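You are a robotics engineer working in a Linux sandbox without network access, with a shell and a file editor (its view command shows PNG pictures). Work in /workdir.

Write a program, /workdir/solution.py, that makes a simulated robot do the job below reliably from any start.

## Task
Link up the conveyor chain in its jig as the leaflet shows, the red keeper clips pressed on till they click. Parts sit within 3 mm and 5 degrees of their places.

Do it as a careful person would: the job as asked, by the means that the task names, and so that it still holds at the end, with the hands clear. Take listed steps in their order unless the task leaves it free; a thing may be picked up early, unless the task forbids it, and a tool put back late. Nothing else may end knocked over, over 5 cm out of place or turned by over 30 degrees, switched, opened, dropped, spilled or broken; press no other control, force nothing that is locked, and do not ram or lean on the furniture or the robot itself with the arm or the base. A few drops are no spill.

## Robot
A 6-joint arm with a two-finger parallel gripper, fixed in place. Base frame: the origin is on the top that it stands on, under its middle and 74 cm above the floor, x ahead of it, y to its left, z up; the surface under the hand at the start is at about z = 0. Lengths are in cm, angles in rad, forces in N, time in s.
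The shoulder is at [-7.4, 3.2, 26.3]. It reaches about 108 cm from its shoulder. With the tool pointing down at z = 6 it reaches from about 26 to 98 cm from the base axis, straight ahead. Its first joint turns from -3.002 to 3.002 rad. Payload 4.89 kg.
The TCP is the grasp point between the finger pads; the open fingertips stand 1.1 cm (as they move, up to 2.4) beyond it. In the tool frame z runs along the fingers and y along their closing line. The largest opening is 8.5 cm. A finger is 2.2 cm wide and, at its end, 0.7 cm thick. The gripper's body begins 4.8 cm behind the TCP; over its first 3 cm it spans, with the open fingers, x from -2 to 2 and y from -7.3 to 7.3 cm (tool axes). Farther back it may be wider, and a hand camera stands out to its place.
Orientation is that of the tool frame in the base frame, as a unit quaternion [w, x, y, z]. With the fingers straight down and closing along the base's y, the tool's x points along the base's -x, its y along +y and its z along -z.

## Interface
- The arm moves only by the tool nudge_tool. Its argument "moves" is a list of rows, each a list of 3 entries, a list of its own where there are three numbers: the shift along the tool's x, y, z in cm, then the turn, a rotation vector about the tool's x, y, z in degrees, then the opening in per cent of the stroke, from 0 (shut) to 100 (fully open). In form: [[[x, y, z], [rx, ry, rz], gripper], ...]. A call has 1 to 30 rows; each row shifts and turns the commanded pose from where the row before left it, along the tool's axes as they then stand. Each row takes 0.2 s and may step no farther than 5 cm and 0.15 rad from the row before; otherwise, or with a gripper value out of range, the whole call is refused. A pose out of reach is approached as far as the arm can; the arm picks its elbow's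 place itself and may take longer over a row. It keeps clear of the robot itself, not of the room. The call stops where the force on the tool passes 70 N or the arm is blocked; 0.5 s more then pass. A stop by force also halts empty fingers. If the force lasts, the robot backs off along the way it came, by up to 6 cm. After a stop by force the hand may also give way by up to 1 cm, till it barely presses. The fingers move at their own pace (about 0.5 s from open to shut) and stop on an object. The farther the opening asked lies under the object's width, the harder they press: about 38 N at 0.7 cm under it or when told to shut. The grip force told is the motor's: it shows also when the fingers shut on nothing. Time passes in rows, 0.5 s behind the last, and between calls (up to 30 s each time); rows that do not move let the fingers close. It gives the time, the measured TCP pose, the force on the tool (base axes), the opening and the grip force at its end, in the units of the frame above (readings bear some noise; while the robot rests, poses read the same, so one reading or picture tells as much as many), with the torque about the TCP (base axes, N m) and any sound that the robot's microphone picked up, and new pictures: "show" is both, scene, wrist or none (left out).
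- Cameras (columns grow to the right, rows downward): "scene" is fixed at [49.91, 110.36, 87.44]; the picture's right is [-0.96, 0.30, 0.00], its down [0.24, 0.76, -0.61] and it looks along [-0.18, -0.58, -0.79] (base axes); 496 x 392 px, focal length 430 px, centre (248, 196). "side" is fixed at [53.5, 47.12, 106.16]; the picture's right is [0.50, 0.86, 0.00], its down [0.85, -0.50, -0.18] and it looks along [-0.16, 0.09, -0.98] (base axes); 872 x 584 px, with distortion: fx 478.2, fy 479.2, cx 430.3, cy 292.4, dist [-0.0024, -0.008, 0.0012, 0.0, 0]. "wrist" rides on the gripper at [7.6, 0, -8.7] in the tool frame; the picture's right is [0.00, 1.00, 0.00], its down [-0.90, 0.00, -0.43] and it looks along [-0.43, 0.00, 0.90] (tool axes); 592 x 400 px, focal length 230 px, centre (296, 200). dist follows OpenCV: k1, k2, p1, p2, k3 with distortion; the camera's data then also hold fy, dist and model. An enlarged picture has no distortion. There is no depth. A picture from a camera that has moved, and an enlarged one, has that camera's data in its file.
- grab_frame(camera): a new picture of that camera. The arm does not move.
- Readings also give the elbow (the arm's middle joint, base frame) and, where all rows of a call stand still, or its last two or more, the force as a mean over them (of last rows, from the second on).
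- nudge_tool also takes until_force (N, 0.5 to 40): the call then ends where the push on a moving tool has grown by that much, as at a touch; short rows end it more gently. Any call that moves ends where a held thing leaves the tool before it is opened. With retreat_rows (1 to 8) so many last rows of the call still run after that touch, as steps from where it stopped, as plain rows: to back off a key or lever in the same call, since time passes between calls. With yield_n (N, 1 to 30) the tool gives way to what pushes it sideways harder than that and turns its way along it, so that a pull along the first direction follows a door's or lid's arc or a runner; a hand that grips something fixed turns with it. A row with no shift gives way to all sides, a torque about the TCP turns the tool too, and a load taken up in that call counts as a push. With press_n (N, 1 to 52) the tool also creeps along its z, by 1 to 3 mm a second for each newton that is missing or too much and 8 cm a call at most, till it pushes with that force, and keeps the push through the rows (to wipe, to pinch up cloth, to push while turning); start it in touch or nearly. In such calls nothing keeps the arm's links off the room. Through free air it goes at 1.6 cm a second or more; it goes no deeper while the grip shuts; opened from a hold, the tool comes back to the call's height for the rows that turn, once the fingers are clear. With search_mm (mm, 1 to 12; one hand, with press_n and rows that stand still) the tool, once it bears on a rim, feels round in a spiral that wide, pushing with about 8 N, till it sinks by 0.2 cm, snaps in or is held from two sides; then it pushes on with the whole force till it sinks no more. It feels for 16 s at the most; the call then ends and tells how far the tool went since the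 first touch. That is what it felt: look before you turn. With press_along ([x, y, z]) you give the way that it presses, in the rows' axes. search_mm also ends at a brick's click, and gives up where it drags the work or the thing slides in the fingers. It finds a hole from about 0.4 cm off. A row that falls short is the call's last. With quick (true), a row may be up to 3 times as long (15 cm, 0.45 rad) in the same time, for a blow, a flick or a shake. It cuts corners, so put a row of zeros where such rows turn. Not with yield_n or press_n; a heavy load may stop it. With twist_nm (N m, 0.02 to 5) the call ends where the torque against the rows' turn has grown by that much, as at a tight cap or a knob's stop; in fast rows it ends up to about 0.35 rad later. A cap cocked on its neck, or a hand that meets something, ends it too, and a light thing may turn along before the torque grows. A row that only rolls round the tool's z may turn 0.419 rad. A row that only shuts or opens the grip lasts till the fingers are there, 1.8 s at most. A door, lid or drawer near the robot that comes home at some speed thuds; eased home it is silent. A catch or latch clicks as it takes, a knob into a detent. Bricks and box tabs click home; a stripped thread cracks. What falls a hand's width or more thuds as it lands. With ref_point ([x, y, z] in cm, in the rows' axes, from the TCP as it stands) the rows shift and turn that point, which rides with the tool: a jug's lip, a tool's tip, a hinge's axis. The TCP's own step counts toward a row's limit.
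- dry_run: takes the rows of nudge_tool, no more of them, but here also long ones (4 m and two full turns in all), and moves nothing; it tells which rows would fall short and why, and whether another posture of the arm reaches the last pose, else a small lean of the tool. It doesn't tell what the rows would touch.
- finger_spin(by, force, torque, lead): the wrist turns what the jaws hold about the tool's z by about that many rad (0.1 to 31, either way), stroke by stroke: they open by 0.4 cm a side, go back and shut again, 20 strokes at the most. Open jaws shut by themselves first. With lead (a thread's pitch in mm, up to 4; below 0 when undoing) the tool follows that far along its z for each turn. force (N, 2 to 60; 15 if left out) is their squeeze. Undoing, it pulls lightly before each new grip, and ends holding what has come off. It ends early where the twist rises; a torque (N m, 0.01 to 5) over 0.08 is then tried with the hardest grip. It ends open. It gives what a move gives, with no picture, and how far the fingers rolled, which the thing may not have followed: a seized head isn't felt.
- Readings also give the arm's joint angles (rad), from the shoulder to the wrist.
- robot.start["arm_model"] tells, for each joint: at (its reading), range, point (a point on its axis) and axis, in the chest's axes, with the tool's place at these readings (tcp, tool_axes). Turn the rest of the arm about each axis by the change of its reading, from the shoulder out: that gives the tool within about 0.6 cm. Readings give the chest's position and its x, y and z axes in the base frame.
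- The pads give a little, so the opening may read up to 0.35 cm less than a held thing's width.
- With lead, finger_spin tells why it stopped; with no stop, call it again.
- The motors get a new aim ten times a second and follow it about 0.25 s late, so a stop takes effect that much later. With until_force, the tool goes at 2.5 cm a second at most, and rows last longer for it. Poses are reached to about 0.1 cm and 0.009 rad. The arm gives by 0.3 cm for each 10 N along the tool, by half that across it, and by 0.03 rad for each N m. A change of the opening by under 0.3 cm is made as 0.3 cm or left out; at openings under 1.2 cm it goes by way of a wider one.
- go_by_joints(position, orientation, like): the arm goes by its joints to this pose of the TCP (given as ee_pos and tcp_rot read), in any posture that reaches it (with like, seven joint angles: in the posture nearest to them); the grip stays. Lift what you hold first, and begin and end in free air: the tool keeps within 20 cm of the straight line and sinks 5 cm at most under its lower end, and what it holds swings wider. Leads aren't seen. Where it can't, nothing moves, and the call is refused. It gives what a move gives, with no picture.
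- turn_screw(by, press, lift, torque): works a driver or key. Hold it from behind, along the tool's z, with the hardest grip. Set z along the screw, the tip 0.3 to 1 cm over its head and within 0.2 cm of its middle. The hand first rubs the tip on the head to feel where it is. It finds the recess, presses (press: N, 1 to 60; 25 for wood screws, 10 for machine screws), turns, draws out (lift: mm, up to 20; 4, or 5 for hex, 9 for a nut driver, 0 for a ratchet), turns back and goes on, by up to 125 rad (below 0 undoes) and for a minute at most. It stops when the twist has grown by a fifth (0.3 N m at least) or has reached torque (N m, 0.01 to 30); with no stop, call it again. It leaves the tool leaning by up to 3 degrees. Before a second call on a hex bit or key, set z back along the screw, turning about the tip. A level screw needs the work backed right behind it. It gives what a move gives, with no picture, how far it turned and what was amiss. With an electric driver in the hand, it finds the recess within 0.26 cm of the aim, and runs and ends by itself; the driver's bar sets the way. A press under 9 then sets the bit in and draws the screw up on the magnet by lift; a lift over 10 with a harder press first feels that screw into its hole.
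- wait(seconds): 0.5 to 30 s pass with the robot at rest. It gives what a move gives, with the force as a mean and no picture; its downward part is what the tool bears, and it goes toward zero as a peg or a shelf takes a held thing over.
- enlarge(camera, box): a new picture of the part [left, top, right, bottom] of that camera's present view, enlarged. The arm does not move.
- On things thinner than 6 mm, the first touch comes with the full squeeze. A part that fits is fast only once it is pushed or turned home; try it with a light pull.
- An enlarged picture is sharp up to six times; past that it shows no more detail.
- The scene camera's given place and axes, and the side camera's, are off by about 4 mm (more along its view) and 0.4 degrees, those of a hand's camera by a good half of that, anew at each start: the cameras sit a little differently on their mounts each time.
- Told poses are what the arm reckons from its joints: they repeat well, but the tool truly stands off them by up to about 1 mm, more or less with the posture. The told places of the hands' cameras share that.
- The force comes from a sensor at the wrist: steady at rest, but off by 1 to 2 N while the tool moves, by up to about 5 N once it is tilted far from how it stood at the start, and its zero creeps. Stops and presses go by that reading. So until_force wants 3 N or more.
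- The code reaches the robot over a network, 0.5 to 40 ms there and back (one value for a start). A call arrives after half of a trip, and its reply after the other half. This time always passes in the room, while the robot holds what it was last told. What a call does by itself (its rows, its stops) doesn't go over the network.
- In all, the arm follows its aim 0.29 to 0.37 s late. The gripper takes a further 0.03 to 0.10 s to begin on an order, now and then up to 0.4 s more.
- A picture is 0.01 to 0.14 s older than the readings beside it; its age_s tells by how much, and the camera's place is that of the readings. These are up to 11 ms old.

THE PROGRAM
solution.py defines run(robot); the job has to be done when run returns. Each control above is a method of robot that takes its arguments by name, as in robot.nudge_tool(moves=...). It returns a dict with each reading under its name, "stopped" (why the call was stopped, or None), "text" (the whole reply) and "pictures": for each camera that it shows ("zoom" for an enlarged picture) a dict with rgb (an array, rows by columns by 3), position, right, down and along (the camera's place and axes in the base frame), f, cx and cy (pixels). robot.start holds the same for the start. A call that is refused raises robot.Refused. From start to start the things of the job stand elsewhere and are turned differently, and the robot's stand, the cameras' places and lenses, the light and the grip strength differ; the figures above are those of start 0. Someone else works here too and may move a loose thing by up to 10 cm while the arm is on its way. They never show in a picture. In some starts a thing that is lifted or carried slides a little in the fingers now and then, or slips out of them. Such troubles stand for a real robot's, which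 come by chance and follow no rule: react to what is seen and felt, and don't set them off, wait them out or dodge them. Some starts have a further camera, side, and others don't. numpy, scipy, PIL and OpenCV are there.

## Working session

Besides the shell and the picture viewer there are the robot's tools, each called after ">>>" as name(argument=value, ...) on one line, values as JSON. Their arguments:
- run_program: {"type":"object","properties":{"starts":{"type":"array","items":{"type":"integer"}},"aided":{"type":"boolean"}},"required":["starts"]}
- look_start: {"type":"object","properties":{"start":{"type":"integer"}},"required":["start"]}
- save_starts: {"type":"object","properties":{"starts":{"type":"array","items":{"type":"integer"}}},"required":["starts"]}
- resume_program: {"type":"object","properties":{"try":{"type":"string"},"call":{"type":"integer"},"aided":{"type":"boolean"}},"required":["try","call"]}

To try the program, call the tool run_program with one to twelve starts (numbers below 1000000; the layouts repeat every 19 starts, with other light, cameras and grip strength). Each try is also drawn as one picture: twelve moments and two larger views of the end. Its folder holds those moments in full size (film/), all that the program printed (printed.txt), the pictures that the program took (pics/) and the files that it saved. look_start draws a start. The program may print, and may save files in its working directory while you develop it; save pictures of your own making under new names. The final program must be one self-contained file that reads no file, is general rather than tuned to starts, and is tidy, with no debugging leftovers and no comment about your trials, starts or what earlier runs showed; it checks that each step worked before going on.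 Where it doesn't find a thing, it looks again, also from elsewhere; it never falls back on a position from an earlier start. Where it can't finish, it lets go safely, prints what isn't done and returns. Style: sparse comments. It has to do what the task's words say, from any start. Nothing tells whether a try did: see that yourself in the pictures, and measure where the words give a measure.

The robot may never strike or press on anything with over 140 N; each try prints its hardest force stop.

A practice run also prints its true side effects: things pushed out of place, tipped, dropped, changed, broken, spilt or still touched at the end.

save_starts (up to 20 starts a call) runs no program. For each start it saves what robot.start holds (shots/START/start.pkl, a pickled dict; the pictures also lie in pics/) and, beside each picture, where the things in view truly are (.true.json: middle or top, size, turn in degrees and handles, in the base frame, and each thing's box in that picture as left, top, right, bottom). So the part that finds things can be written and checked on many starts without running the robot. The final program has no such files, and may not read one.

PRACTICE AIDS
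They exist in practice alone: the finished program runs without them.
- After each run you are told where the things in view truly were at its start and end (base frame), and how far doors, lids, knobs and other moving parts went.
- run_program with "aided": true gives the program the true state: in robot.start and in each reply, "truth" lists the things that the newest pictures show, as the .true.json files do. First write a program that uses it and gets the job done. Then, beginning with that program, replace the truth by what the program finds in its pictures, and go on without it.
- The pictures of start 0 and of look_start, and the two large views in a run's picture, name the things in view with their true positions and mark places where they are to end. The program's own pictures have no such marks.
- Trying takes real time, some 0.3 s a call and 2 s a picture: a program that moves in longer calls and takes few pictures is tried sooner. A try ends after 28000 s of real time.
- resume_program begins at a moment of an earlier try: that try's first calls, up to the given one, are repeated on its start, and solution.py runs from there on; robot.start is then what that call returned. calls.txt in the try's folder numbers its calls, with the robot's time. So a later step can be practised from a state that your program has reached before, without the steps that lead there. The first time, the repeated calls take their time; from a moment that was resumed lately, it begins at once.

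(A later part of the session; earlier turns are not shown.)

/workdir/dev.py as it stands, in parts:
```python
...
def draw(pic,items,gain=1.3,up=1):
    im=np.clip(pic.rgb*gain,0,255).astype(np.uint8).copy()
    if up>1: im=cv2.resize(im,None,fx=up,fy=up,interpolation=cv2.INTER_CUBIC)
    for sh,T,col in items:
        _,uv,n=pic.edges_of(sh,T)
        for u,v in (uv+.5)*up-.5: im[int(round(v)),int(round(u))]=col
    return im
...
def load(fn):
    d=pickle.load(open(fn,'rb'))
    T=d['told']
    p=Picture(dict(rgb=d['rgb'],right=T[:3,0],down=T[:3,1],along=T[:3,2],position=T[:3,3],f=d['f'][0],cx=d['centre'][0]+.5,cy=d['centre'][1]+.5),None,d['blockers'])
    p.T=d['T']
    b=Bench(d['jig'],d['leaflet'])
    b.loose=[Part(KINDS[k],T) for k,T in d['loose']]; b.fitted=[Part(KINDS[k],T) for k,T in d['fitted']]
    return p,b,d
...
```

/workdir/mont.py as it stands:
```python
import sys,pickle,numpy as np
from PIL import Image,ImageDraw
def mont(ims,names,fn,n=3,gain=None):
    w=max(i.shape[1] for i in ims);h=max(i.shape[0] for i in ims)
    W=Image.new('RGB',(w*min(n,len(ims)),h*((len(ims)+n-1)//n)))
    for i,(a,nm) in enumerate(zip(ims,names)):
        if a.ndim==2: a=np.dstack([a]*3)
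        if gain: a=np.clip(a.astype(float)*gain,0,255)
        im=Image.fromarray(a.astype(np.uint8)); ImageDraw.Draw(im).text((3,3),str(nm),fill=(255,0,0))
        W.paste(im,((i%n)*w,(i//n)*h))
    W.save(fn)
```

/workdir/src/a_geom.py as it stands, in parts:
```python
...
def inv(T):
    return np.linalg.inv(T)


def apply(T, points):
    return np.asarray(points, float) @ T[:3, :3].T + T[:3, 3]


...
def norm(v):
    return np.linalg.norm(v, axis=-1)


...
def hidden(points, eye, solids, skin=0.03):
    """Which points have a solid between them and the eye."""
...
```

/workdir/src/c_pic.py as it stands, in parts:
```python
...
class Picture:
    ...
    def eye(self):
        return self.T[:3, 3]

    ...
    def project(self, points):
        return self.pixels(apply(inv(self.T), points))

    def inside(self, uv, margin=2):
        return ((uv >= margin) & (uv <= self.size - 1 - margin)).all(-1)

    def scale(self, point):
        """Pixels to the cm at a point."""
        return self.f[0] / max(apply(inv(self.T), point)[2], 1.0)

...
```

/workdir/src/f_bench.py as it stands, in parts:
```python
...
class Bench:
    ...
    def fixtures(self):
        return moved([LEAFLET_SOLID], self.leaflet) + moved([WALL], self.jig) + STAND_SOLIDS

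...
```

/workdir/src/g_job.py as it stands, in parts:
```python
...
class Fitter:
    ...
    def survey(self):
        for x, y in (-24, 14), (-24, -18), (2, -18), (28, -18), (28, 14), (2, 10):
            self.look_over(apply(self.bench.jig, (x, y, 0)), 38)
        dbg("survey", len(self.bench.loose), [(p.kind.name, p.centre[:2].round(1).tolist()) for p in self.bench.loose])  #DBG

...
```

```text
[275| 922]    call 13 {'until_force': 5} t 781.3 hand [22.62 44.95  6.73] F [ 0.6 -0.2  0.6] w 1.77 stopped in row 13: the force on the tool changed by as much as was ask {}
[275| 922]   down [-0.009 -0.027  0.192] [0.6, -0.2, 0.6]
[276| 928]    call 15 {'until_force': 28} t 784.4 hand [22.6  44.94  6.62] F [-0.4 -0.4  1. ] w 1.77 stopped in row 13: the force on the tool changed by as much as was ask {'heard': 'snap'}
[278| 930]    picture 68 check
[278| 930]   seated? keeper clip [ 0.05  -0.031  0.136] [-0.053  0.386 -0.081] (0.8596991880753986, 30.48)
[278| 930]   heard snap
[278| 930] ===== keeper clip 2
[279| 932]    picture 69 pick
[279| 933] pick keeper clip [49.208 63.381  0.455] 33.182 [0.   0.   0.   1.77 0.2  0.  ] cost 0.0 open 3.37 direct True lean 0.0
[281| 935]    call 20 {'until_force': 5} t 796.5 hand [49.19 63.39  3.18] F [ 0.5 -0.4  0.1] w 3.33  {}
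[282| 936]    call 6 {'until_force': 3.5} t 798.5 hand [49.18 63.42  2.64] F [ 0.4 -0.3 -0.2] w 3.33  {}
[283| 937]   gripped 1.81 36.6 off [-0.002  0.048 -0.011] [0.3, -0.3, -0.2]
[286| 943]    picture 70 sight
[286| 943]   in hand [-0.108 -0.072  0.115] [0.056 0.067 0.02 ] share 0.678
[286| 944]   jig error [0.044 0.036 0.   ] share 0.559
[288| 946]   lined up [0.007 0.006 1.484]
[289| 948]    call 13 {'until_force': 5} t 810.4 hand [22.57 65.29  7.32] F [ 0.2  0.1 -0.4] w 1.81 stopped in row 8: the force on the tool changed by as much as was aske {}
[289| 948]   down [-0.034  0.026  0.794] [0.2, 0.1, -0.4]
[290| 964]    call 3 {'press_n': 8, 'search_mm': 3} t 817.2 hand [22.68 65.18  6.77] F [-0.9  1.2  0.5] w 1.81 stopped in row 3: it sank and bears again, or is held from two sides;  {}
[290| 964]   search [-0.144 -0.083  0.244] [-0.9, 1.2, 0.5]
[291| 969]    call 15 {'until_force': 28} t 821.0 hand [22.65 65.25  6.63] F [-1.   0.6  1.3] w 1.81 stopped in row 15: the force on the tool changed by as much as was ask {'heard': 'snap'}
[293| 971]    picture 71 check
[293| 971]   seated? keeper clip [-0.034  0.017  0.144] [ 0.078  0.371 -0.026] (0.8482086599412965, 30.48)
[293| 971]   heard snap
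ALL DONE

start 27: the program ran to its end; ended at 690 s after 352 calls; force stops 0; side effects: none; picture: runs/015_start27/film.png
truly, at the start (base frame, cm): wide pin link middle [42.0, 7.4, 2.1], turned 120.0 degrees; wide side plate middle [60.5, -2.5, 1.4], turned -45.0 degrees; narrow pin link middle [35.5, -0.9, 2.1], turned 12.0 degrees; narrow side plate middle [67.1, -8.5, 1.4], turned -43.0 degrees; wide pin link middle [50.3, 18.0, 2.1], turned 126.0 degrees; wide side plate middle [75.3, -17.3, 1.4], turned -45.0 degrees; black roller link middle [76.6, -55.2, 1.2], turned -131.0 degrees; black roller link middle [44.8, -37.0, 1.2], turned -143.0 degrees; black roller link middle [63.0, -49.9, 1.2], turned -127.0 degrees; black roller link middle [89.9, -35.0, 1.2], turned 10.0 degrees; yellow vee carrier middle [53.8, 5.7, 1.2], turned -43.0 degrees; yellow vee carrier middle [76.3, -43.2, 1.2], turned -40.0 degrees; red keeper clip middle [52.1, -30.1, 0.5], turned 128.0 degrees; red keeper clip middle [43.7, -22.1, 0.5], turned -47.0 degrees; red keeper clip middle [60.0, -43.7, 0.5], turned -98.0 degrees
truly, at the end (base frame, cm): wide pin link middle [52.0, -11.4, 2.9], turned -44.0 degrees; wide side plate middle [52.0, -11.4, 3.8], turned -45.0 degrees; narrow pin link middle [58.3, -19.5, 2.9], turned 135.0 degrees; narrow side plate middle [58.3, -19.4, 3.8], turned -45.0 degrees; wide pin link middle [66.4, -25.8, 2.9], turned -45.0 degrees; wide side plate middle [66.4, -25.8, 3.8], turned -45.0 degrees; black roller link middle [69.1, -30.2, 2.4], turned -45.0 degrees; black roller link middle [54.8, -15.9, 2.4], turned -45.0 degrees; black roller link middle [61.9, -23.0, 2.4], turned -45.0 degrees; black roller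 link middle [47.6, -8.7, 2.4], turned -46.0 degrees; yellow vee carrier middle [53.7, -9.7, 2.4], turned -44.0 degrees; yellow vee carrier middle [68.1, -24.1, 2.4], turned -45.0 degrees; red keeper clip middle [58.3, -19.5, 4.5], turned 135.0 degrees; red keeper clip middle [51.2, -12.3, 4.5], turned -44.0 degrees; red keeper clip middle [65.5, -26.6, 4.5], turned -45.0 degrees; leaflet middle [80.7, 2.8, 13.3], turned -47.0 degrees
0.044 0.05 ] [ 0.014 -0.338 -0.167] share 0.599
[255| 725]   jig error [0.031 0.012 0.   ] share 0.508
[260| 729]   lined up [-0.028  0.03   1.258]
[261| 732]    call 11 {'until_force': 5} t 643.3 hand [ 51.22 -12.38   7.37] F [ 0.4 -0.5  0.6] w 1.8 stopped in row 6: the force on the tool changed by as much as was aske {}
[261| 732]   down [0.003 0.03  0.788] [0.4, -0.5, 0.6]
[262| 749]    call 3 {'press_n': 8, 'search_mm': 3} t 650.5 hand [ 51.28 -12.49   6.79] F [0.5 1.4 1.6] w 1.8 stopped in row 3: it sank and bears again, or is held from two sides;  {}
[262| 749]   search [ 0.127 -0.005  0.209] [0.5, 1.4, 1.6]
[263| 755]    call 15 {'until_force': 28} t 653.6 hand [ 51.27 -12.46   6.63] F [0.4 0.6 1.1] w 1.8 stopped in row 13: the force on the tool changed by as much as was ask {'heard': 'snap'}
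[265| 757]    picture 65 check
[265| 757]   seated? keeper clip [ 0.06 -0.    0.09] [-2.24   0.102  1.04 ] (0.809966522448786, 35.519999999999996)
[265| 757]   heard snap
[265| 757] ===== keeper clip 2
[266| 759]    picture 66 pick
[266| 760] pick keeper clip [ 59.99  -43.793   0.447] 81.402 [0.   0.   0.   1.77 0.2  0.  ] cost 0.0 open 3.37 direct True lean 0.0
[268| 762]    call 20 {'until_force': 5} t 665.6 hand [ 60.02 -43.79   3.15] F [ 0.9 -0.2  0.6] w 3.31  {}
[269| 763]    call 6 {'until_force': 3.5} t 667.5 hand [ 60.05 -43.81   2.58] F [0.5 0.  0.4] w 3.31  {}
[270| 764]   gripped 1.76 34.1 off [ 0.007  0.062 -0.062] [0.5, 0.0, 0.5]
[273| 768]    picture 67 sight
[273| 769]   in hand [0.049 0.04  0.151] [0.011 0.019 0.002] share 0.626
[273| 769]   jig error [0.038 0.025 0.   ] share 0.571
[276| 771]   lined up [ 0.025 -0.017  1.268]
[277| 774]    call 11 {'until_force': 5} t 679.7 hand [ 65.56 -26.74   7.3 ] F [ 0.7 -0.4  0.9] w 1.76 stopped in row 7: the force on the tool changed by as much as was aske {}
[277| 774]   down [0.025 0.012 0.818] [0.7, -0.4, 0.9]
[278| 779]    call 3 {'press_n': 8, 'search_mm': 3} t 682.4 hand [ 65.51 -26.7    6.68] F [0.5 0.  2. ] w 1.76 stopped in row 3: it sank and bears again, or is held from two sides;  {}
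[278| 779]   search [-0.039  0.005  0.198] [0.5, 0.0, 2.0]
[279| 784]    call 15 {'until_force': 28} t 685.9 hand [ 65.56 -26.74   6.54] F [0.2 0.  2. ] w 1.76 stopped in row 15: the force on the tool changed by as much as was ask {'heard': 'snap'}
[281| 787]    picture 68 check
[281| 787]   seated? keeper clip [0.046 0.033 0.089] [ 0.266  0.015 -0.073] (0.8181389412476284, 30.48)
[281| 787]   heard snap
ALL DONE

start 28: the program ran to its end; ended at 770 s after 376 calls; force stops 0; side effects: none; picture: runs/015_start28/film.png
truly, at the start (base frame, cm): wide pin link middle [52.6, 3.2, 2.1], turned -61.0 degrees; wide side plate middle [60.5, -2.5, 1.4], turned -45.0 degrees; narrow pin link middle [40.6, -28.3, 2.1], turned -118.0 degrees; narrow side plate middle [66.4, -9.2, 1.4], turned -45.0 degrees; wide pin link middle [40.1, 4.1, 2.1], turned -119.0 degrees; wide side plate middle [73.9, -16.6, 1.4], turned -43.0 degrees; black roller link middle [48.7, -34.0, 1.2], turned -169.0 degrees; black roller link middle [68.3, -41.7, 1.2], turned 145.0 degrees; black roller link middle [81.8, -52.2, 1.2], turned -100.0 degrees; black roller link middle [86.4, -39.7, 1.2], turned -112.0 degrees; yellow vee carrier middle [48.8, 16.7, 1.2], turned -78.0 degrees; yellow vee carrier middle [93.1, -29.0, 1.2], turned -68.0 degrees; red keeper clip middle [47.8, -22.1, 0.5], turned 37.0 degrees; red keeper clip middle [31.6, -10.3, 0.5], turned -171.0 degrees; red keeper clip middle [82.2, -33.6, 0.5], turned -130.0 degrees; leaflet middle [78.0, 1.9, 13.3], turned -45.0 degrees
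truly, at the end (base frame, cm): wide pin link middle [52.0, -11.4, 2.9], turned -45.0 degrees; wide side plate middle [52.0, -11.4, 3.8], turned -45.0 degrees; narrow pin link middle [58.3, -19.5, 2.9], turned -45.0 degrees; narrow side plate middle [58.3, -19.5, 3.8], turned 135.0 degrees; wide pin link middle [66.4, -25.8, 2.9], turned -45.0 degrees; wide side plate middle [66.4, -25.8, 3.8], turned -45.0 degrees; black roller link middle [54.7, -15.9, 2.4], turned -44.0 degrees; black roller link middle [61.9, -23.1, 2.4], turned 135.0 degrees; black roller link middle [69.1, -30.2, 2.4], turned 135.0 degrees; black roller link middle [47.5, -8.7, 2.4], turned -46.0 degrees; yellow vee carrier middle [53.7, -9.7, 2.4], turned -45.0 degrees; yellow vee carrier middle [68.1, -24.0, 2.4], turned -45.0 degrees; red keeper clip middle [58.3, -19.5, 4.5], turned 135.0 degrees; red keeper clip middle [65.5, -26.7, 4.5], turned 135.0 degrees; red keeper clip middle [51.1, -12.3, 4.5], turned -45.0 degrees; leaflet middle [78.0, 1.9, 13.3], turned -45.0 degrees
61| 829]   search [-0.107 -0.165  0.187] [2.0, 1.6, 0.1]
[262| 835]    call 15 {'until_force': 28} t 711.5 hand [ 51.1  -12.37   6.92] F [ 3.9  1.3 -1.7] w 1.8 stopped in row 13: the force on the tool changed by as much as was ask {'heard': 'snap'}
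[264| 837]    picture 77 check
[264| 837]   seated? keeper clip [-0.026 -0.032  0.047] [ 0.519 -0.324  0.01 ] (0.7613172414973802, 30.48)
[264| 837]   heard snap
[264| 837] ===== keeper clip 2
[265| 839]    picture 78 pick
[265| 839] pick keeper clip [ 31.637 -10.245   0.471] 10.004 [0.   0.   0.   1.77 0.2  0.  ] cost 2.629 open 3.37 direct False lean 12.0
[267| 842]    call 20 {'until_force': 5} t 723.0 hand [ 32.09 -10.12   3.42] F [ 0.3  0.8 -0.4] w 3.32  {}
[268| 843]    call 6 {'until_force': 3.5} t 724.9 hand [ 32.09 -10.21   2.81] F [ 0.5  1.3 -0.3] w 3.32  {}
[269| 844]   gripped 1.8 33.1 off [-0.048 -0.044 -0.033] [0.3, 0.8, -0.2]
[271| 848]    picture 79 sight
[271| 848]   in hand [0.037 0.015 0.054] [-0.028  0.01  -0.218] share 0.653
[273| 852]    call 14 {'until_force': 4} t 734.9 hand [ 44.03 -21.55   2.8 ] F [0.4 0.6 0.5] w 1.8 stopped in row 14: the force on the tool changed by as much as was ask {}
[273| 852]   parked [ 43.566 -21.595   0.021] dz 0.013
[276| 855]    picture 80 pick
[276| 855] pick keeper clip [ 43.564 -21.552   0.471] 2.253 [0.   0.   0.   1.77 0.2  0.  ] cost 0.0 open 3.37 direct True lean 0.0
[278| 858]    call 20 {'until_force': 5} t 745.5 hand [ 43.55 -21.57   3.3 ] F [ 0.5  0.2 -0.6] w 3.25  {}
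[279| 859]    call 7 {'until_force': 3.5} t 747.6 hand [ 43.53 -21.55   2.64] F [ 0.8 -0.2 -0.7] w 3.25  {}
[280| 860]   gripped 1.8 32.8 off [-0.034  0.004 -0.027] [0.9, 0.2, -0.4]
[283| 865]    picture 81 sight
[283| 865]   in hand [-0.011  0.055  0.004] [ 0.074 -0.523 -0.134] share 0.588
[283| 865]   jig error [-0.031 -0.025  0.   ] share 0.567
[288| 870]   lined up [ 0.02  -0.073  1.338]
[289| 875]    call 12 {'until_force': 5} t 762.7 hand [ 65.57 -26.69   6.81] F [0.3 0.1 0.8] w 1.8 stopped in row 12: the force on the tool changed by as much as was ask {}
[289| 875]   down [ 0.017 -0.     0.158] [0.3, 0.1, 0.8]
[290| 883]    call 15 {'until_force': 28} t 766.2 hand [ 65.56 -26.68   6.66] F [0.3 0.8 0.7] w 1.8 stopped in row 15: the force on the tool changed by as much as was ask {'heard': 'snap'}
[292| 886]    picture 82 check
[292| 886]   seated? keeper clip [-0.016  0.007  0.064] [ 2.574 -0.096  0.176] (0.7870347407566173, 35.519999999999996)
[292| 886]   heard snap
ALL DONE

start 29: the program ran to its end; ended at 630 s after 320 calls; force stops 0; side effects: none; picture: runs/015_start29/film.png
truly, at the start (base frame, cm): wide pin link middle [2.3, 38.2, 2.1], turned -78.0 degrees; wide side plate middle [2.1, 61.3, 1.4], turned 40.0 degrees; narrow pin link middle [14.7, 39.0, 2.1], turned 92.0 degrees; narrow side plate middle [10.3, 68.0, 1.4], turned 54.0 degrees; wide pin link middle [-7.2, 43.7, 2.1], turned 72.0 degrees; wide side plate middle [17.6, 75.5, 1.4], turned 40.0 degrees; black roller link middle [47.8, 61.9, 1.2], turned 91.0 degrees; black roller link middle [53.4, 73.8, 1.2], turned 83.0 degrees; black roller link middle [40.2, 70.9, 1.2], turned -116.0 degrees; black roller link middle [35.2, 81.5, 1.2], turned -101.0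 degrees; yellow vee carrier middle [-10.1, 52.8, 1.2], turned 62.0 degrees; yellow vee carrier middle [29.9, 91.1, 1.2], turned -59.0 degrees; red keeper clip middle [23.2, 51.7, 0.5], turned -20.0 degrees; red keeper clip middle [29.9, 47.5, 0.5], turned 76.0 degrees; red keeper clip middle [6.0, 70.9, 0.5], turned 48.0 degrees; leaflet middle [-4.2, 80.7, 13.3], turned 46.0 degrees
truly, at the end (base frame, cm): wide pin link middle [11.4, 52.1, 2.9], turned 45.0 degrees; wide side plate middle [11.4, 52.0, 3.8], turned 45.0 degrees; narrow pin link middle [19.5, 58.4, 2.9], turned -135.0 degrees; narrow side plate middle [19.5, 58.3, 3.8], turned 45.0 degrees; wide pin link middle [25.8, 66.4, 2.9], turned 45.0 degrees; wide side plate middle [25.8, 66.4, 3.8], turned 45.0 degrees; black roller link middle [15.9, 54.7, 2.4], turned -135.0 degrees; black roller link middle [30.2, 69.1, 2.4], turned 45.0 degrees; black roller link middle [23.0, 61.9, 2.4], turned -135.0 degrees; black roller link middle [8.7, 47.6, 2.4], turned -135.0 degrees; yellow vee carrier middle [9.6, 53.8, 2.4], turned 45.0 degrees; yellow vee carrier middle [24.0, 68.1, 2.4], turned 45.0 degrees; red keeper clip middle [19.5, 58.4, 4.5], turned 45.0 degrees; red keeper clip middle [12.3, 51.2, 4.5], turned 45.0 degrees; red keeper clip middle [26.6, 65.5, 4.5], turned 45.0 degrees; leaflet middle [-4.2, 80.7, 13.3], turned 46.0 degrees
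as much as was ask {'heard': 'snap'}
[232| 670]    picture 56 check
[232| 670]   seated? keeper clip [0.013 0.009 0.098] [ 0.124  0.161 -0.196] (0.8260706265784503, 30.48)
[232| 670]   heard snap
[232| 670] ===== keeper clip 2
[233| 672]    picture 57 pick
[233| 675] pick keeper clip [ 6.092 70.846  0.423] 48.05 [-2.4   0.    0.    1.77  0.45  1.95] cost 3.95 open 3.37 direct False lean 0.0
[235| 678]    call 20 {'until_force': 5} t 581.2 hand [ 4.5  69.05  3.43] F [ 0.3 -0.1  0.2] w 3.33  {}
[236| 678]    call 6 {'until_force': 3.5} t 583.1 hand [ 4.51 69.02  2.83] F [0.6 0.  1. ] w 3.33  {}
[237| 679]   gripped 1.79 42.6 off [-0.016 -0.044 -0.028] [0.3, 0.0, 0.8]
[239| 683]    picture 58 sight
[239| 683]   in hand [ 0.028 -0.097  0.062] [ 0.002  0.105 -0.011] share 0.756
[241| 687]    call 14 {'until_force': 4} t 594.4 hand [25.68 48.87  2.85] F [0.5 0.2 1.7] w 1.79 stopped in row 14: the force on the tool changed by as much as was ask {}
[241| 687]   parked [27.936 49.748 -0.027] dz 0.058
[244| 690]    picture 59 pick
[244| 690] pick keeper clip [27.961 49.774  0.423] 24.173 [0.   0.   0.   1.77 0.2  0.  ] cost 0.0 open 3.37 direct True lean 0.0
[246| 693]    call 20 {'until_force': 5} t 605.3 hand [27.9  49.82  3.13] F [0.5 0.1 0.9] w 3.2  {}
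[247| 693]    call 6 {'until_force': 3.5} t 607.2 hand [28.03 49.75  2.58] F [0.8 0.1 0.8] w 3.2  {}
[248| 694]   gripped 1.79 39.9 off [ 0.053 -0.051 -0.028] [0.7, 0.5, 1.2]
[251| 699]    picture 60 sight
[251| 700]   in hand [-0.113 -0.061  0.075] [-0.009 -0.232 -0.156] share 0.621
[251| 700]   jig error [0.038 0.021 0.   ] share 0.616
[253| 702]   lined up [ 0.008 -0.011  1.488]
[254| 704]    call 13 {'until_force': 5} t 618.4 hand [26.72 65.62  7.36] F [ 0.3 -0.1  1.2] w 1.79 stopped in row 8: the force on the tool changed by as much as was aske {}
[254| 704]   down [ 0.053 -0.011  0.828] [0.3, -0.1, 1.2]
[255| 710]    call 3 {'press_n': 8, 'search_mm': 3} t 621.8 hand [26.68 65.55  6.71] F [ 0.6 -0.4  2.3] w 1.79 stopped in row 3: it sank and bears again, or is held from two sides;  {}
[255| 710]   search [-0.022 -0.032  0.178] [0.6, -0.4, 2.3]
[256| 716]    call 15 {'until_force': 28} t 625.2 hand [26.71 65.57  6.58] F [0.4 0.1 1.6] w 1.79 stopped in row 14: the force on the tool changed by as much as was ask {'heard': 'snap'}
[258| 719]    picture 61 check
[258| 719]   seated? keeper clip [ 0.044 -0.033  0.086] [-2.356  0.227  0.313] (0.8183399166872061, 35.519999999999996)
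[258| 719]   heard snap
ALL DONE

start 30: the program ran to its end; ended at 629 s after 319 calls; force stops 0; side effects: none; picture: runs/015_start30/film.png
truly, at the start (base frame, cm): wide pin link middle [76.8, -12.6, 2.1], turned -75.0 degrees; wide side plate middle [65.5, -41.0, 1.4], turned -180.0 degrees; narrow pin link middle [87.7, -18.9, 2.1], turned 89.0 degrees; narrow side plate middle [55.1, -39.1, 1.4], turned -178.0 degrees; wide pin link middle [87.2, -28.1, 2.1], turned -177.0 degrees; wide side plate middle [44.4, -41.6, 1.4], turned 175.0 degrees; black roller link middle [19.1, -45.5, 1.2], turned -9.0 degrees; black roller link middle [49.7, -17.2, 1.2], turned 98.0 degrees; black roller link middle [35.7, 3.2, 1.2], turned -92.0 degrees; black roller link middle [29.9, -39.3, 1.2], turned -76.0 degrees; yellow vee carrier middle [85.6, -35.9, 1.2], turned 96.0 degrees; yellow vee carrier middle [24.0, -52.1, 1.2], turned 122.0 degrees; red keeper clip middle [78.1, -23.6, 0.5], turned 162.0 degrees; red keeper clip middle [56.7, -17.6, 0.5], turned -91.0 degrees; red keeper clip middle [67.7, -20.9, 0.5], turned -179.0 degrees; leaflet middle [54.3, -56.9, 13.3], turned -177.0 degrees
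truly, at the end (base frame, cm): wide pin link middle [44.9, -28.7, 2.9], turned 180.0 degrees; wide side plate middle [65.2, -28.7, 3.8], turned 180.0 degrees; narrow pin link middle [55.0, -27.5, 2.9], turned 0.0 degrees; narrow side plate middle [55.0, -27.5, 3.8], turned 180.0 degrees; wide pin link middle [65.2, -28.7, 2.9], turned -180.0 degrees; wide side plate middle [44.8, -28.7, 3.8], turned 180.0 degrees; black roller link middle [70.2, -27.5, 2.4], turned 0.0 degrees; black roller link middle [60.1, -27.5, 2.4], turned -180.0 degrees; black roller link middle [39.8, -27.5, 2.4], turned 180.0 degrees; black roller link middle [50.0, -27.5, 2.4], turned 1.0 degrees; yellow vee carrier middle [65.1, -31.2, 2.4], turned 180.0 degrees; yellow vee carrier middle [44.8, -31.2, 2.4], turned -180.0 degrees; red keeper clip middle [65.2, -27.5, 4.5], turned -180.0 degrees; red keeper clip middle [44.9, -27.5, 4.5], turned 180.0 degrees; red keeper clip middle [55.0, -27.5, 4.5], turned 180.0 degrees; leaflet middle [54.3, -56.9, 13.3], turned -177.0 degrees
 keeper clip [ 78.111 -23.456   0.423] -18.275 [0.   0.   0.   1.77 0.2  0.  ] cost 0.0 open 3.37 direct True lean 0.0
[227| 694]    call 20 {'until_force': 5} t 572.4 hand [ 78.12 -23.5    3.12] F [0.5 0.7 1.1] w 3.33  {}
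[228| 695]    call 6 {'until_force': 3.5} t 574.3 hand [ 78.12 -23.47   2.58] F [1.  0.8 0.9] w 3.33  {}
[229| 696]   gripped 1.8 36.7 off [ 0.013 -0.01  -0.029] [1.0, 0.7, 1.1]
[232| 702]    picture 58 sight
[232| 702]   in hand [-0.001 -0.044  0.059] [-0.003 -0.041 -0.541] share 0.556
[232| 702]   jig error [-0.001  0.056  0.   ] share 0.518
[237| 708]   lined up [ 0.034 -0.011  1.36 ]
[238| 712]    call 12 {'until_force': 5} t 589.2 hand [ 65.23 -27.44   6.75] F [1.2 0.2 1.7] w 1.8 stopped in row 12: the force on the tool changed by as much as was ask {}
[238| 712]   down [ 0.084 -0.052  0.2  ] [1.2, 0.2, 1.7]
[239| 721]    call 15 {'until_force': 28} t 592.7 hand [ 65.23 -27.39   6.58] F [1.3 0.4 1.9] w 1.8 stopped in row 15: the force on the tool changed by as much as was ask {'heard': 'snap'}
[241| 724]    picture 59 check
[241| 724]   seated? keeper clip [-0.064  0.02   0.039] [-2.303  0.133  0.124] (0.7666693595948371, 35.519999999999996)
[241| 724]   heard snap
[241| 724] ===== keeper clip 2
[242| 726]    picture 60 pick
[242| 727] pick keeper clip [ 56.674 -17.529   0.423] 88.896 [0.   0.   0.   1.77 0.2  0.  ] cost 0.0 open 3.37 direct True lean 0.0
[244| 729]    call 20 {'until_force': 5} t 605.2 hand [ 56.7  -17.55   3.33] F [1.3 0.6 1.4] w 3.33  {}
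[245| 730]    call 8 {'until_force': 3.5} t 607.5 hand [ 56.72 -17.57   2.63] F [1.2 1.  1.3] w 3.33  {}
[246| 731]   gripped 1.77 41.9 off [-0.04  -0.047  0.011] [0.7, 1.5, 1.2]
[249| 738]    picture 61 sight
[249| 738]   in hand [ 0.025 -0.002 -0.109] [ 0.065 -0.15   0.136] share 0.558
[249| 739]   jig error [-0.038  0.04   0.   ] share 0.5
[251| 741]   lined up [-0.015 -0.013  1.483]
[252| 745]    call 13 {'until_force': 5} t 621.1 hand [ 44.86 -27.42   6.87] F [1.  1.3 2.2] w 1.77 stopped in row 13: the force on the tool changed by as much as was ask {}
[252| 745]   down [ 0.019 -0.021  0.153] [1.0, 1.3, 2.2]
[253| 750]    call 15 {'until_force': 28} t 624.6 hand [ 44.9  -27.43   6.6 ] F [1.2 0.3 0.7] w 1.8 stopped in row 15: the force on the tool changed by as much as was ask {'heard': 'snap'}
[255| 753]    picture 62 check
[255| 753]   seated? keeper clip [-0.079  0.035  0.06 ] [-2.492  0.074 -0.21 ] (0.7663787324881872, 35.519999999999996)
[255| 753]   heard snap
ALL DONE
```

```bash
cd /workdir && for d in runs/015_*; do echo "## $d"; grep -h "TROUBLE\|SLID\|RETRY\|NOT WHERE\|NOTHING\|^stopped in\|thud" $d/printed.txt | cut -c1-170; grep -h "calibrated\|survey [0-9]" $d/printed.txt | cut -c1-150 | sed 's/\[(.*//'; done
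```

```text
## runs/015_start19
[  7|  29] calibrated [22.506 55.108 -0.081] 89.913 [ 0.267 -0.028 -0.289] [ 0.024 -0.011  0.086] [0.79, 0.83, 0.75, 0.78, 0.85, 0.84]
[ 14| 195] survey 15 
## runs/015_start20
[115| 476]   SLID [ 0.218 -0.094  0.025] [-0.163  0.563 -4.764] share 0.677
[160| 569]   SLID [ 0.014 -0.008 -0.276] [-0.06   1.401 -0.052] share 0.652
[  7|  28] calibrated [ 58.226 -19.447  -0.066] -44.992 [-0.114  0.142  0.154] [ 0.096 -0.017  0.045] [0.81, 0.85, 0.8, 0.84, 0.86, 0.89]
[ 13| 238] survey 15 
## runs/015_start21
TROUBLE narrow pin link: no narrow pin link found that can be picked up
[  7|  33] calibrated [ 54.983 -12.636  -0.114] -0.179 [-0.129  0.167  0.329] [ 0.211 -0.105 -0.075] [0.76, 0.8, 0.73, 0.77, 0.83, 0.8]
[ 14| 175] survey 14 
## runs/015_start22
[  7|  29] calibrated [51.227 26.495  0.005] 45.053 [ 0.005 -0.046 -0.251] [ 0.041 -0.238 -0.091] [0.77, 0.81, 0.75, 0.78, 0.86, 0.85]
[ 14| 275] survey 17 
## runs/015_start23
[  7|  23] calibrated [ 58.199 -19.502  -0.034] -44.817 [-0.142  0.067  0.412] [ 0.107 -0.011 -0.139] [0.81, 0.84, 0.75, 0.8, 0.84, 0.83]
[ 13| 170] survey 15 
## runs/015_start24
TROUBLE vee carrier: stopped in row 6: the held thing left the tool; the commanded pose is now the measured one
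stopped in row 6: the held thing left the tool; the commanded pose is now the measured one
TROUBLE vee carrier: stopped in row 6: the held thing left the tool; the commanded pose is now the measured one
stopped in row 6: the held thing left the tool; the commanded pose is now the measured one
TROUBLE keeper clip: stopped in row 10: the held thing left the tool; the commanded pose is now the measured one
stopped in row 10: the held thing left the tool; the commanded pose is now the measured one
[  7|  23] calibrated [22.413 55.109 -0.006] 90.123 [ 0.01   0.131 -0.628] [ 0.233 -0.192  0.099] [0.78, 0.84, 0.76, 0.81, 0.88, 0.85]
[ 14| 155] survey 15 
## runs/015_start25
[178| 550]   SLID [ 0.125 -0.055  0.096] [  0.087 -13.127  -0.267] share 0.6
[  7|  30] calibrated [ 54.992 -12.545  -0.037] -0.017 [-0.028  0.093 -0.2  ] [ 0.048 -0.012  0.085] [0.77, 0.82, 0.73, 0.79, 0.84, 0.84]
[ 14| 173] survey 15 
## runs/015_start26
TROUBLE wide pin link: stopped in row 5: the held thing left the tool; the commanded pose is now the measured one
stopped in row 5: the held thing left the tool; the commanded pose is now the measured one
TROUBLE roller link: stopped in row 6: the held thing left the tool; the commanded pose is now the measured one
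stopped in row 6: the held thing left the tool; the commanded pose is now the measured one
[146| 572]   SLID [ 0.321 -0.243  0.184] [ 0.64   1.309 -4.834] share 0.639
[199| 708]   SLID [-0.077 -0.06  -0.277] [ 0.048 -1.325 -0.353] share 0.717
[  7|  30] calibrated [22.679 55.015  0.005] 89.845 [ 0.08  -0.228 -0.06 ] [-0.042 -0.214 -0.035] [0.81, 0.85, 0.77, 0.81, 0.88, 0.85]
[ 14| 245] survey 16 
## runs/015_start27
[ 48| 311]   SLID [-0.008  0.094 -0.009] [ 0.171 -3.432  0.127] share 0.62
[ 62| 338]   SLID [ 0.01  -0.053  0.012] [-0.139  3.488 -0.01 ] share 0.5
[ 69| 353] NOT WHERE IT WAS roller link [ 44.904 -37.072   1.197]
TROUBLE roller link: stopped in row 6: the held thing left the tool; the commanded pose is now the measured one
stopped in row 6: the held thing left the tool; the commanded pose is now the measured one
TROUBLE vee carrier: stopped in row 5: the held thing left the tool; the commanded pose is now the measured one
stopped in row 5: the held thing left the tool; the commanded pose is now the measured one
[191| 611]   SLID [0.122 0.017 0.103] [  0.104 -13.408  -0.136] share 0.57
[  7|  35] calibrated [ 58.373 -19.541  -0.003] -45.037 [-0.16   0.178  0.041] [ 0.148 -0.016 -0.026] [0.8, 0.84, 0.79, 0.84, 0.86, 0.88]
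[ 13| 225] survey 15 
## runs/015_start28
[ 44| 274] NOT WHERE IT WAS wide pin link [40.186  4.047  2.071]
TROUBLE roller link: stopped in row 6: the held thing left the tool; the commanded pose is now the measured one
stopped in row 6: the held thing left the tool; the commanded pose is now the measured one
[193| 700]   SLID [-0.344  0.063  0.071] [ 0.092 13.605  0.136] share 0.598
[224| 748]   SLID [0.068 0.044 0.072] [ -0.127 -13.44    0.586] share 0.558
[255| 807]   SLID [-0.084  0.06  -0.256] [ 0.006 -0.191  0.205] share 0.574
[  7|  25] calibrated [ 58.412 -19.448   0.021] -44.902 [ 0.158 -0.035 -0.348] [ 0.072  0.002 -0.284] [0.76, 0.79, 0.73, 0.8, 0.82, 0.83]
[ 13| 185] survey 14 
## runs/015_start29
[  7|  31] calibrated [19.441 58.223 -0.027] 45.069 [-0.218  0.028  0.078] [0.076 0.116 0.311] [0.79, 0.85, 0.79, 0.83, 0.87, 0.86]
[ 13| 232] survey 15 
## runs/015_start30
TROUBLE roller link: stopped in row 10: the held thing left the tool; the commanded pose is now the measured one
stopped in row 10: the held thing left the tool; the commanded pose is now the measured one
[100| 408]   SLID [ 0.357 -0.009 -0.282] [ 0.245 -8.378  0.049] share 0.53
[  7|  25] calibrated [ 54.981 -27.37   -0.027] 179.967 [ 0.178  0.056 -0.15 ] [-0.25   0.062 -0.07 ] [0.84, 0.76, 0.81, 0.8, 0.81, 0.73]
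[ 13| 156] survey 15 
```

```bash
cd /workdir && for s in 24 26 27 28 30; do echo "## $s"; grep -B6 -A28 "^TROUBLE" runs/015_start$s/printed.txt | grep "^\[\|^TROUBLE" | grep -v "picture\|until_force': [35]" | grep "pick \|left the\|TROUBLE\|70 N\|force on the tool pas" | cut -c1-170 | grep -v ^TROUBLE; done; grep -n -B8 -A8 "passe\|blocked" runs/015_start24/printed.txt | cut -c1-200 | head -60
```

```text
## 24
[138| 488] pick vee carrier [10.082 32.215  1.144] 39.476 [0.    3.5   1.571 4.8   0.5   0.   ] cost 0.001 open 6.4 direct True lean 0.0
[143| 494]    call 6 {} t 392.3 hand [10.15 32.06  9.09] F [-0.2 -0.3 -0.7] w 3.78 stopped in row 6: the held thing left the tool; the commanded pose is  {}
[147| 504] pick vee carrier [ 8.962 35.081  1.144] 50.325 [0.    3.5   1.571 4.8   0.5   0.   ] cost 0.0 open 6.4 direct True lean 0.0
[163| 538] pick vee carrier [ 4.    76.354  1.144] 113.944 [0.    3.5   1.571 4.8   0.5   0.   ] cost 0.0 open 6.4 direct True lean 0.0
[168| 545]    call 6 {} t 450.5 hand [ 4.27 76.49  9.19] F [ 0.   0.3 -0.6] w 3.82 stopped in row 6: the held thing left the tool; the commanded pose is  {}
[171| 555] pick vee carrier [ 3.875 76.288  1.144] 114.314 [0.    3.5   1.571 4.8   0.5   0.   ] cost 0.0 open 6.4 direct True lean 0.0
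[258| 753] pick keeper clip [47.265 75.172  0.444] -62.189 [0.   0.   0.   1.77 0.2  0.  ] cost 0.0 open 3.37 direct True lean 0.0
[264| 766]    call 10 {} t 663.8 hand [22.38 65.21  9.05] F [-0.1  0.8  0.4] w 0.86 stopped in row 10: the held thing left the tool; the commanded pose is {}
[267| 773] pick keeper clip [30.59  67.336  0.444] -94.486 [0.   0.   0.   1.77 0.2  0.  ] cost 0.0 open 3.37 direct True lean 0.0
## 26
[ 28| 281] pick wide pin link [ 9.585 32.551  2.055] 156.887 [0.    0.    1.571 5.87  0.9   0.   ] cost 0.0 open 7.47 direct True lean 0.0
[ 33| 287]    call 6 {} t 133.9 hand [10.02 33.63  8.91] F [ 0.2  0.4 -0.3] w 4.85 stopped in row 5: the held thing left the tool; the commanded pose is  {}
[ 36| 314] pick wide pin link [42.834 36.449  2.055] 21.097 [0.    0.    1.571 5.87  0.9   0.   ] cost 0.0 open 7.47 direct True lean 0.0
[ 80| 405] pick roller link [42.251 84.234  1.205] 84.244 [0.   0.   0.   2.29 0.2  0.  ] cost 2.629 open 3.89 direct False lean 12.0
[ 85| 411]    call 6 {} t 263.8 hand [42.21 83.73  9.24] F [ 0.2  0.4 -0.1] w 1.31 stopped in row 6: the held thing left the tool; the commanded pose is  {}
[ 88| 436] pick roller link [25.139 90.425  1.205] -65.656 [0.   0.   0.   2.29 0.2  0.  ] cost 2.629 open 3.89 direct False lean 12.0
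[ 99| 474] pick roller link [46.715 49.031  1.205] 86.283 [0.   0.   0.   2.29 0.2  0.  ] cost 0.0 open 3.89 direct True lean 0.0
## 27
[ 70| 359] pick roller link [ 47.142 -41.746   1.197] 37.885 [0.   0.   0.   2.29 0.2  0.  ] cost 0.0 open 3.89 direct True lean 0.0
[ 75| 367]    call 6 {} t 232.4 hand [ 47.24 -41.69   9.13] F [ 0.1 -0.4 -0.1] w 1.3 stopped in row 6: the held thing left the tool; the commanded pose is  {}
[ 78| 391] pick roller link [ 43.686 -37.146   1.197] 50.658 [0.   0.   0.   2.29 0.2  0.  ] cost 0.0 open 3.89 direct True lean 0.0
[148| 538] pick vee carrier [ 76.36  -43.21    1.147] -39.717 [0.    3.5   1.571 4.8   0.5   0.   ] cost 0.0 open 6.4 direct True lean 0.0
[154| 545]    call 8 {} t 431.4 hand [ 71.26 -30.15   9.14] F [ 1.3 -0.1 -0.1] w 3.85 stopped in row 5: the held thing left the tool; the commanded pose is  {}
[157| 555] pick vee carrier [ 74.077 -36.485   1.147] -41.61 [1.8 3.7 0.  4.  0.5 2. ] cost 4.0 open 5.6 direct False lean 0.0
[168| 574] pick vee carrier [ 45.553 -45.018   1.147] -59.873 [0.    3.5   1.571 4.8   0.5   0.   ] cost 0.0 open 6.4 direct True lean 0.0
## 28
[116| 548] pick roller link [ 81.799 -52.219   1.221] 79.983 [0.   0.   0.   2.29 0.2  0.  ] cost 2.629 open 3.89 direct False lean 12.0
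[121| 554]    call 6 {} t 397.1 hand [ 81.95 -51.74   9.25] F [-0.5 -0.4 -1.5] w 1.33 stopped in row 6: the held thing left the tool; the commanded pose is  {}
[124| 569] pick roller link [ 81.762 -52.279   1.221] 71.632 [0.   0.   0.   2.29 0.2  0.  ] cost 2.629 open 3.89 direct False lean 12.0
[135| 588] pick roller link [ 64.844 -42.873   1.221] 69.858 [0.   0.   0.   2.29 0.2  0.  ] cost 0.0 open 3.89 direct True lean 0.0
## 30
[ 84| 358] pick roller link [ 19.212 -45.448   1.173] -8.28 [0.   0.   0.   2.29 0.2  0.  ] cost 0.001 open 3.89 direct True lean 0.0
[ 90| 368]    call 20 {} t 259.6 hand [ 43.38 -44.26   9.18] F [ 0.3 -0.1  0.7] w 1.29 stopped in row 10: the held thing left the tool; the commanded pose is {}
[ 93| 393] pick roller link [ 37.534 -37.678   1.173] -34.549 [0.   0.   0.   2.29 0.2  0.  ] cost 0.0 open 3.89 direct True lean 0.0
65-[ 64| 290]   down [0.056 0.048 0.06 ] [0.0, -0.3, 0.1]
66-[ 66| 292]    picture 23 check
67-[ 66| 293]   seated? wide pin link [ 0.036 -0.045  0.011] [ 0.163  0.029 -0.058] (0.773475164630426, 69.6)
68-[ 66| 293] ===== roller link -1
69-[ 67| 297]    picture 24 pick
70-[ 67| 302] pick roller link [ 2.943 61.937  1.194] -86.273 [0.   0.   0.   2.29 0.2  0.  ] cost 0.0 open 3.89 direct True lean 0.0
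71-[ 69| 306]    call 20 {'until_force': 5} t 211.1 hand [ 2.91 61.98  3.14] F [-0.6  0.   0. ] w 3.86  {}
72-[ 70| 307]    call 6 {'until_force': 3.5} t 213.0 hand [ 2.88 61.89  2.62] F [-0.6  0.8  0.5] w 3.86  {}
73:[ 71| 309]    call 3 {} t 213.9 hand [ 2.87 61.88  2.67] F [-0.3  0.3  0.9] w 2.22 stopped in row 1: the force on the tool passed its limit at 70 N (the  {}
74-[ 71| 309]   gripped 2.22 37.5 off [-0.052  0.076  0.046] [-0.3, 0.3, 0.9]
75-[ 74| 316]    picture 25 sight
76-[ 74| 317]   in hand [ 0.055 -0.051  0.001] [ 0.098 -0.053 -0.057] share 0.546
77-[ 74| 317]   jig error [0.072 0.036 0.   ] share 0.562
78-[ 79| 323]   lined up [0.019 0.045 4.097]
79-[ 80| 328]    call 30 {'until_force': 5} t 231.9 hand [22.3  50.04  3.88] F [-0.7  0.2 -2.2] w 2.22 stopped in row 30: the force on the tool changed by as much as was ask {}
80-[ 80| 329]   down [-0.007  0.032  0.057] [-0.7, 0.2, -2.2]
81-[ 82| 331]    picture 26 check
```

```bash
cd /workdir && for s in 25 27 28; do echo "## $s"; grep -B6 -A9 "SLID.*13\.[0-9]" runs/015_start$s/printed.txt | grep -v "picture [0-9]* [pc]\|   call" | cut -c1-150; done
```

```text
## 25
[171| 539] pick narrow side plate [53.333  1.571  1.363] 2.041 [0.   0.   0.   2.29 0.05 0.  ] cost 0.001 open 2.99 direct True lean 0.0
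[175| 545]   gripped 2.28 28.3 off [-0.002  0.019 -0.043] [0.0, -0.3, 1.1]
[178| 550]    picture 45 sight
[178| 550]   SLID [ 0.125 -0.055  0.096] [  0.087 -13.127  -0.267] share 0.6
[178| 550]   jig error [-0.027 -0.021  0.   ] share 0.542
[183| 555]   lined up [-0.357  0.055  1.691]
[184| 558]   down [-0.053  0.007  0.077] [0.4, 0.0, 0.9]
[186| 561]   seated? narrow side plate [-0.05  -0.017  0.002] [-0.884  0.466  0.25 ] (0.630607427783877, 38.76)
[186| 561] ===== wide side plate -2
[187| 564] pick wide side plate [44.464  0.992  1.363] 0.048 [0.    1.225 0.    4.74  0.05  0.   ] cost 0.0 open 5.44 direct True lean 0.0
## 27
[184| 601] pick narrow side plate [67.166 -8.514  1.397] -42.995 [0.   0.   0.   2.29 0.05 0.  ] cost 0.003 open 2.99 direct True lean 0.0
[188| 606]   gripped 2.27 32.2 off [-0.015 -0.022 -0.057] [0.9, -0.1, 2.2]
[191| 610]    picture 52 sight
[191| 611]   SLID [0.122 0.017 0.103] [  0.104 -13.408  -0.136] share 0.57
[191| 611]   jig error [0.008 0.021 0.   ] share 0.614
[196| 616]   lined up [-0.416 -0.069  1.661]
[197| 618]   down [-0.056 -0.067  0.03 ] [0.1, 0.2, 0.8]
[199| 621]   seated? narrow side plate [-0.048  0.006  0.111] [-0.418  1.61   0.265] (0.6450550505358701, 38.76)
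[199| 621] ===== wide side plate -2
[200| 624] pick wide side plate [60.582 -2.577  1.397] -44.981 [0.    1.225 0.    4.74  0.05  0.   ] cost 0.0 open 5.44 direct True lean 0.0
## 28
[186| 688] pick narrow side plate [66.248 -8.89   1.421] -45.188 [0.   0.   0.   2.29 0.05 0.  ] cost 0.0 open 2.99 direct True lean 0.0
[190| 692]   gripped 2.28 31.7 off [-0.016 -0.029 -0.071] [0.4, 0.6, 1.2]
[193| 700]    picture 64 sight
[193| 700]   SLID [-0.344  0.063  0.071] [ 0.092 13.605  0.136] share 0.598
[193| 700]   jig error [-0.001  0.003  0.   ] share 0.602
[197| 704]   lined up [ 0.412 -0.02   1.789]
[198| 707]   down [ 0.041 -0.053  0.048] [0.4, -0.1, -0.4]
[200| 711]   seated? narrow side plate [ 0.073 -0.072 -0.081] [ 0.483 -0.764 -0.37 ] (0.6662150933217424, 29.52)
[200| 711] ===== wide side plate -2
[201| 713] pick wide side plate [60.586 -2.45   1.421] -44.851 [0.    1.225 0.    4.74  0.05  0.   ] cost 0.0 open 5.44 direct True lean 0.0
--
[217| 738] pick wide side plate [ 73.862 -16.524   1.421] -44.778 [0.    1.225 0.    4.74  0.05  0.   ] cost 0.0 open 5.44 direct True lean 0.0
[221| 743]   gripped 4.76 32.8 off [ 0.081  0.03  -0.039] [0.0, 1.0, 3.1]
[224| 747]    picture 70 sight
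[224| 748]   SLID [0.068 0.044 0.072] [ -0.127 -13.44    0.586] share 0.558
[224| 748]   jig error [ 0.007 -0.031  0.   ] share 0.562
[227| 751]   lined up [-0.378  0.032  1.601]
[228| 755]   down [-0.046  0.009  0.179] [-0.1, 0.4, 0.5]
[230| 758]   seated? wide side plate [-0.065 -0.009  0.084] [-0.465  0.629  0.047] (0.634564404084373, 43.44)
[230| 758] ===== keeper clip 0
[231| 761] pick keeper clip [ 47.877 -22.14    0.471] 36.525 [0.   0.   0.   1.77 0.2  0.  ] cost 0.0 open 3.37 direct True lean 0.0
```

```bash
cd /workdir && cat > t17.py <<'EOF'
exec(open('dev.py').read())
ims=[];names=[]
for f in sys.argv[1:]:
    f=glob.glob(f'runs/{f.split(":")[0]}/p{int(f.split(":")[1]):03d}_*.pkl')[0]
    p,b,d=load(f)
    ims.append(draw(p,[(q.kind.shape,q.T,(0,255,0)) for q in b.loose])); names.append(f[5:])
mont(ims,names,'tmp/a.png',2)
EOF
python t17.py 015_start24:24 015_start21:7 015_start21:8 015_start21:13; sed -n 73p runs/015_start24/printed.txt; grep "survey 1[0-9] \[" runs/015_start21/printed.txt | cut -c1-700
```

```text
[ 71| 309]    call 3 {} t 213.9 hand [ 2.87 61.88  2.67] F [-0.3  0.3  0.9] w 2.22 stopped in row 1: the force on the tool passed its limit at 70 N (the  {}
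[ 14| 175] survey 14 [('wide pin link', [29.0, -5.9]), ('keeper clip', [34.8, -18.3]), ('roller link', [60.1, -23.6]), ('wide side plate', [65.5, 1.0]), ('keeper clip', [70.5, -39.0]), ('roller link', [69.0, -29.8]), ('keeper clip', [71.1, -22.3]), ('vee carrier', [85.1, -3.7]), ('roller link', [90.9, -13.1]), ('roller link', [93.2, 3.8]), ('vee carrier', [43.6, -20.9]), ('wide pin link', [46.0, -32.0]), ('wide side plate', [44.5, 0.9]), ('narrow side plate', [56.7, -0.6])]
```

View /workdir/tmp/a.png

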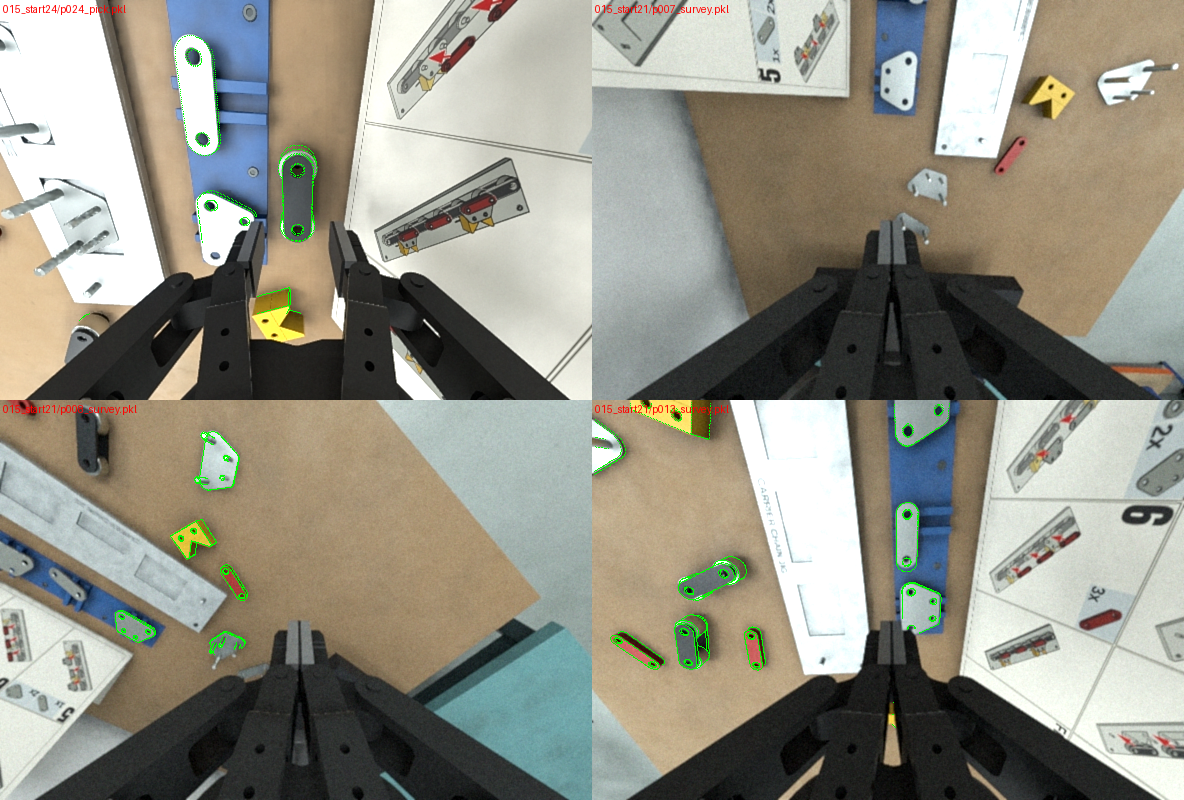

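```bash
cd /workdir && cat > t18.py <<'EOF'
exec(open('dev.py').read())
ims=[];names=[]
c=np.array([20.6,-3.7,0.4])
for f in sorted(glob.glob('runs/015_start21/p*survey.pkl')):
    p,b,d=load(f); uv=p.project(c)
    if p.inside(uv) and apply(inv(p.T),c)[2]>0:
        hid=hidden(c[None],p.eye,p.blockers)[0],hidden(c[None],p.eye,b.fixtures())[0]
        print(f,uv.round(),hid,round(norm(c[:2]-p.eye[:2])),round(p.scale(c),1))
        if not any(hid) and len(ims)<4: ims.append(draw(p,[],1.0)); names.append(f[5:])
mont(ims,names,'tmp/a.png',2)
EOF
python t18.py
```

```text
runs/015_start21/p007_survey.pkl [320. 225.] (np.False_, np.False_) 23 5.3
runs/015_start21/p008_survey.pkl [253. 272.] (np.True_, np.False_) 36 4.7
runs/015_start21/p018_survey.pkl [334. 255.] (np.True_, np.False_) 22 7.0
runs/015_start21/p019_survey.pkl [279. 258.] (np.True_, np.False_) 22 6.9
runs/015_start21/p022_survey.pkl [249. 313.] (np.True_, np.False_) 34 6.1
runs/015_start21/p026_survey.pkl [355. 264.] (np.True_, np.False_) 24 6.8
runs/015_start21/p027_survey.pkl [230. 267.] (np.True_, np.False_) 26 6.8
runs/015_start21/p031_survey.pkl [212. 287.] (np.True_, np.False_) 30 6.5
```

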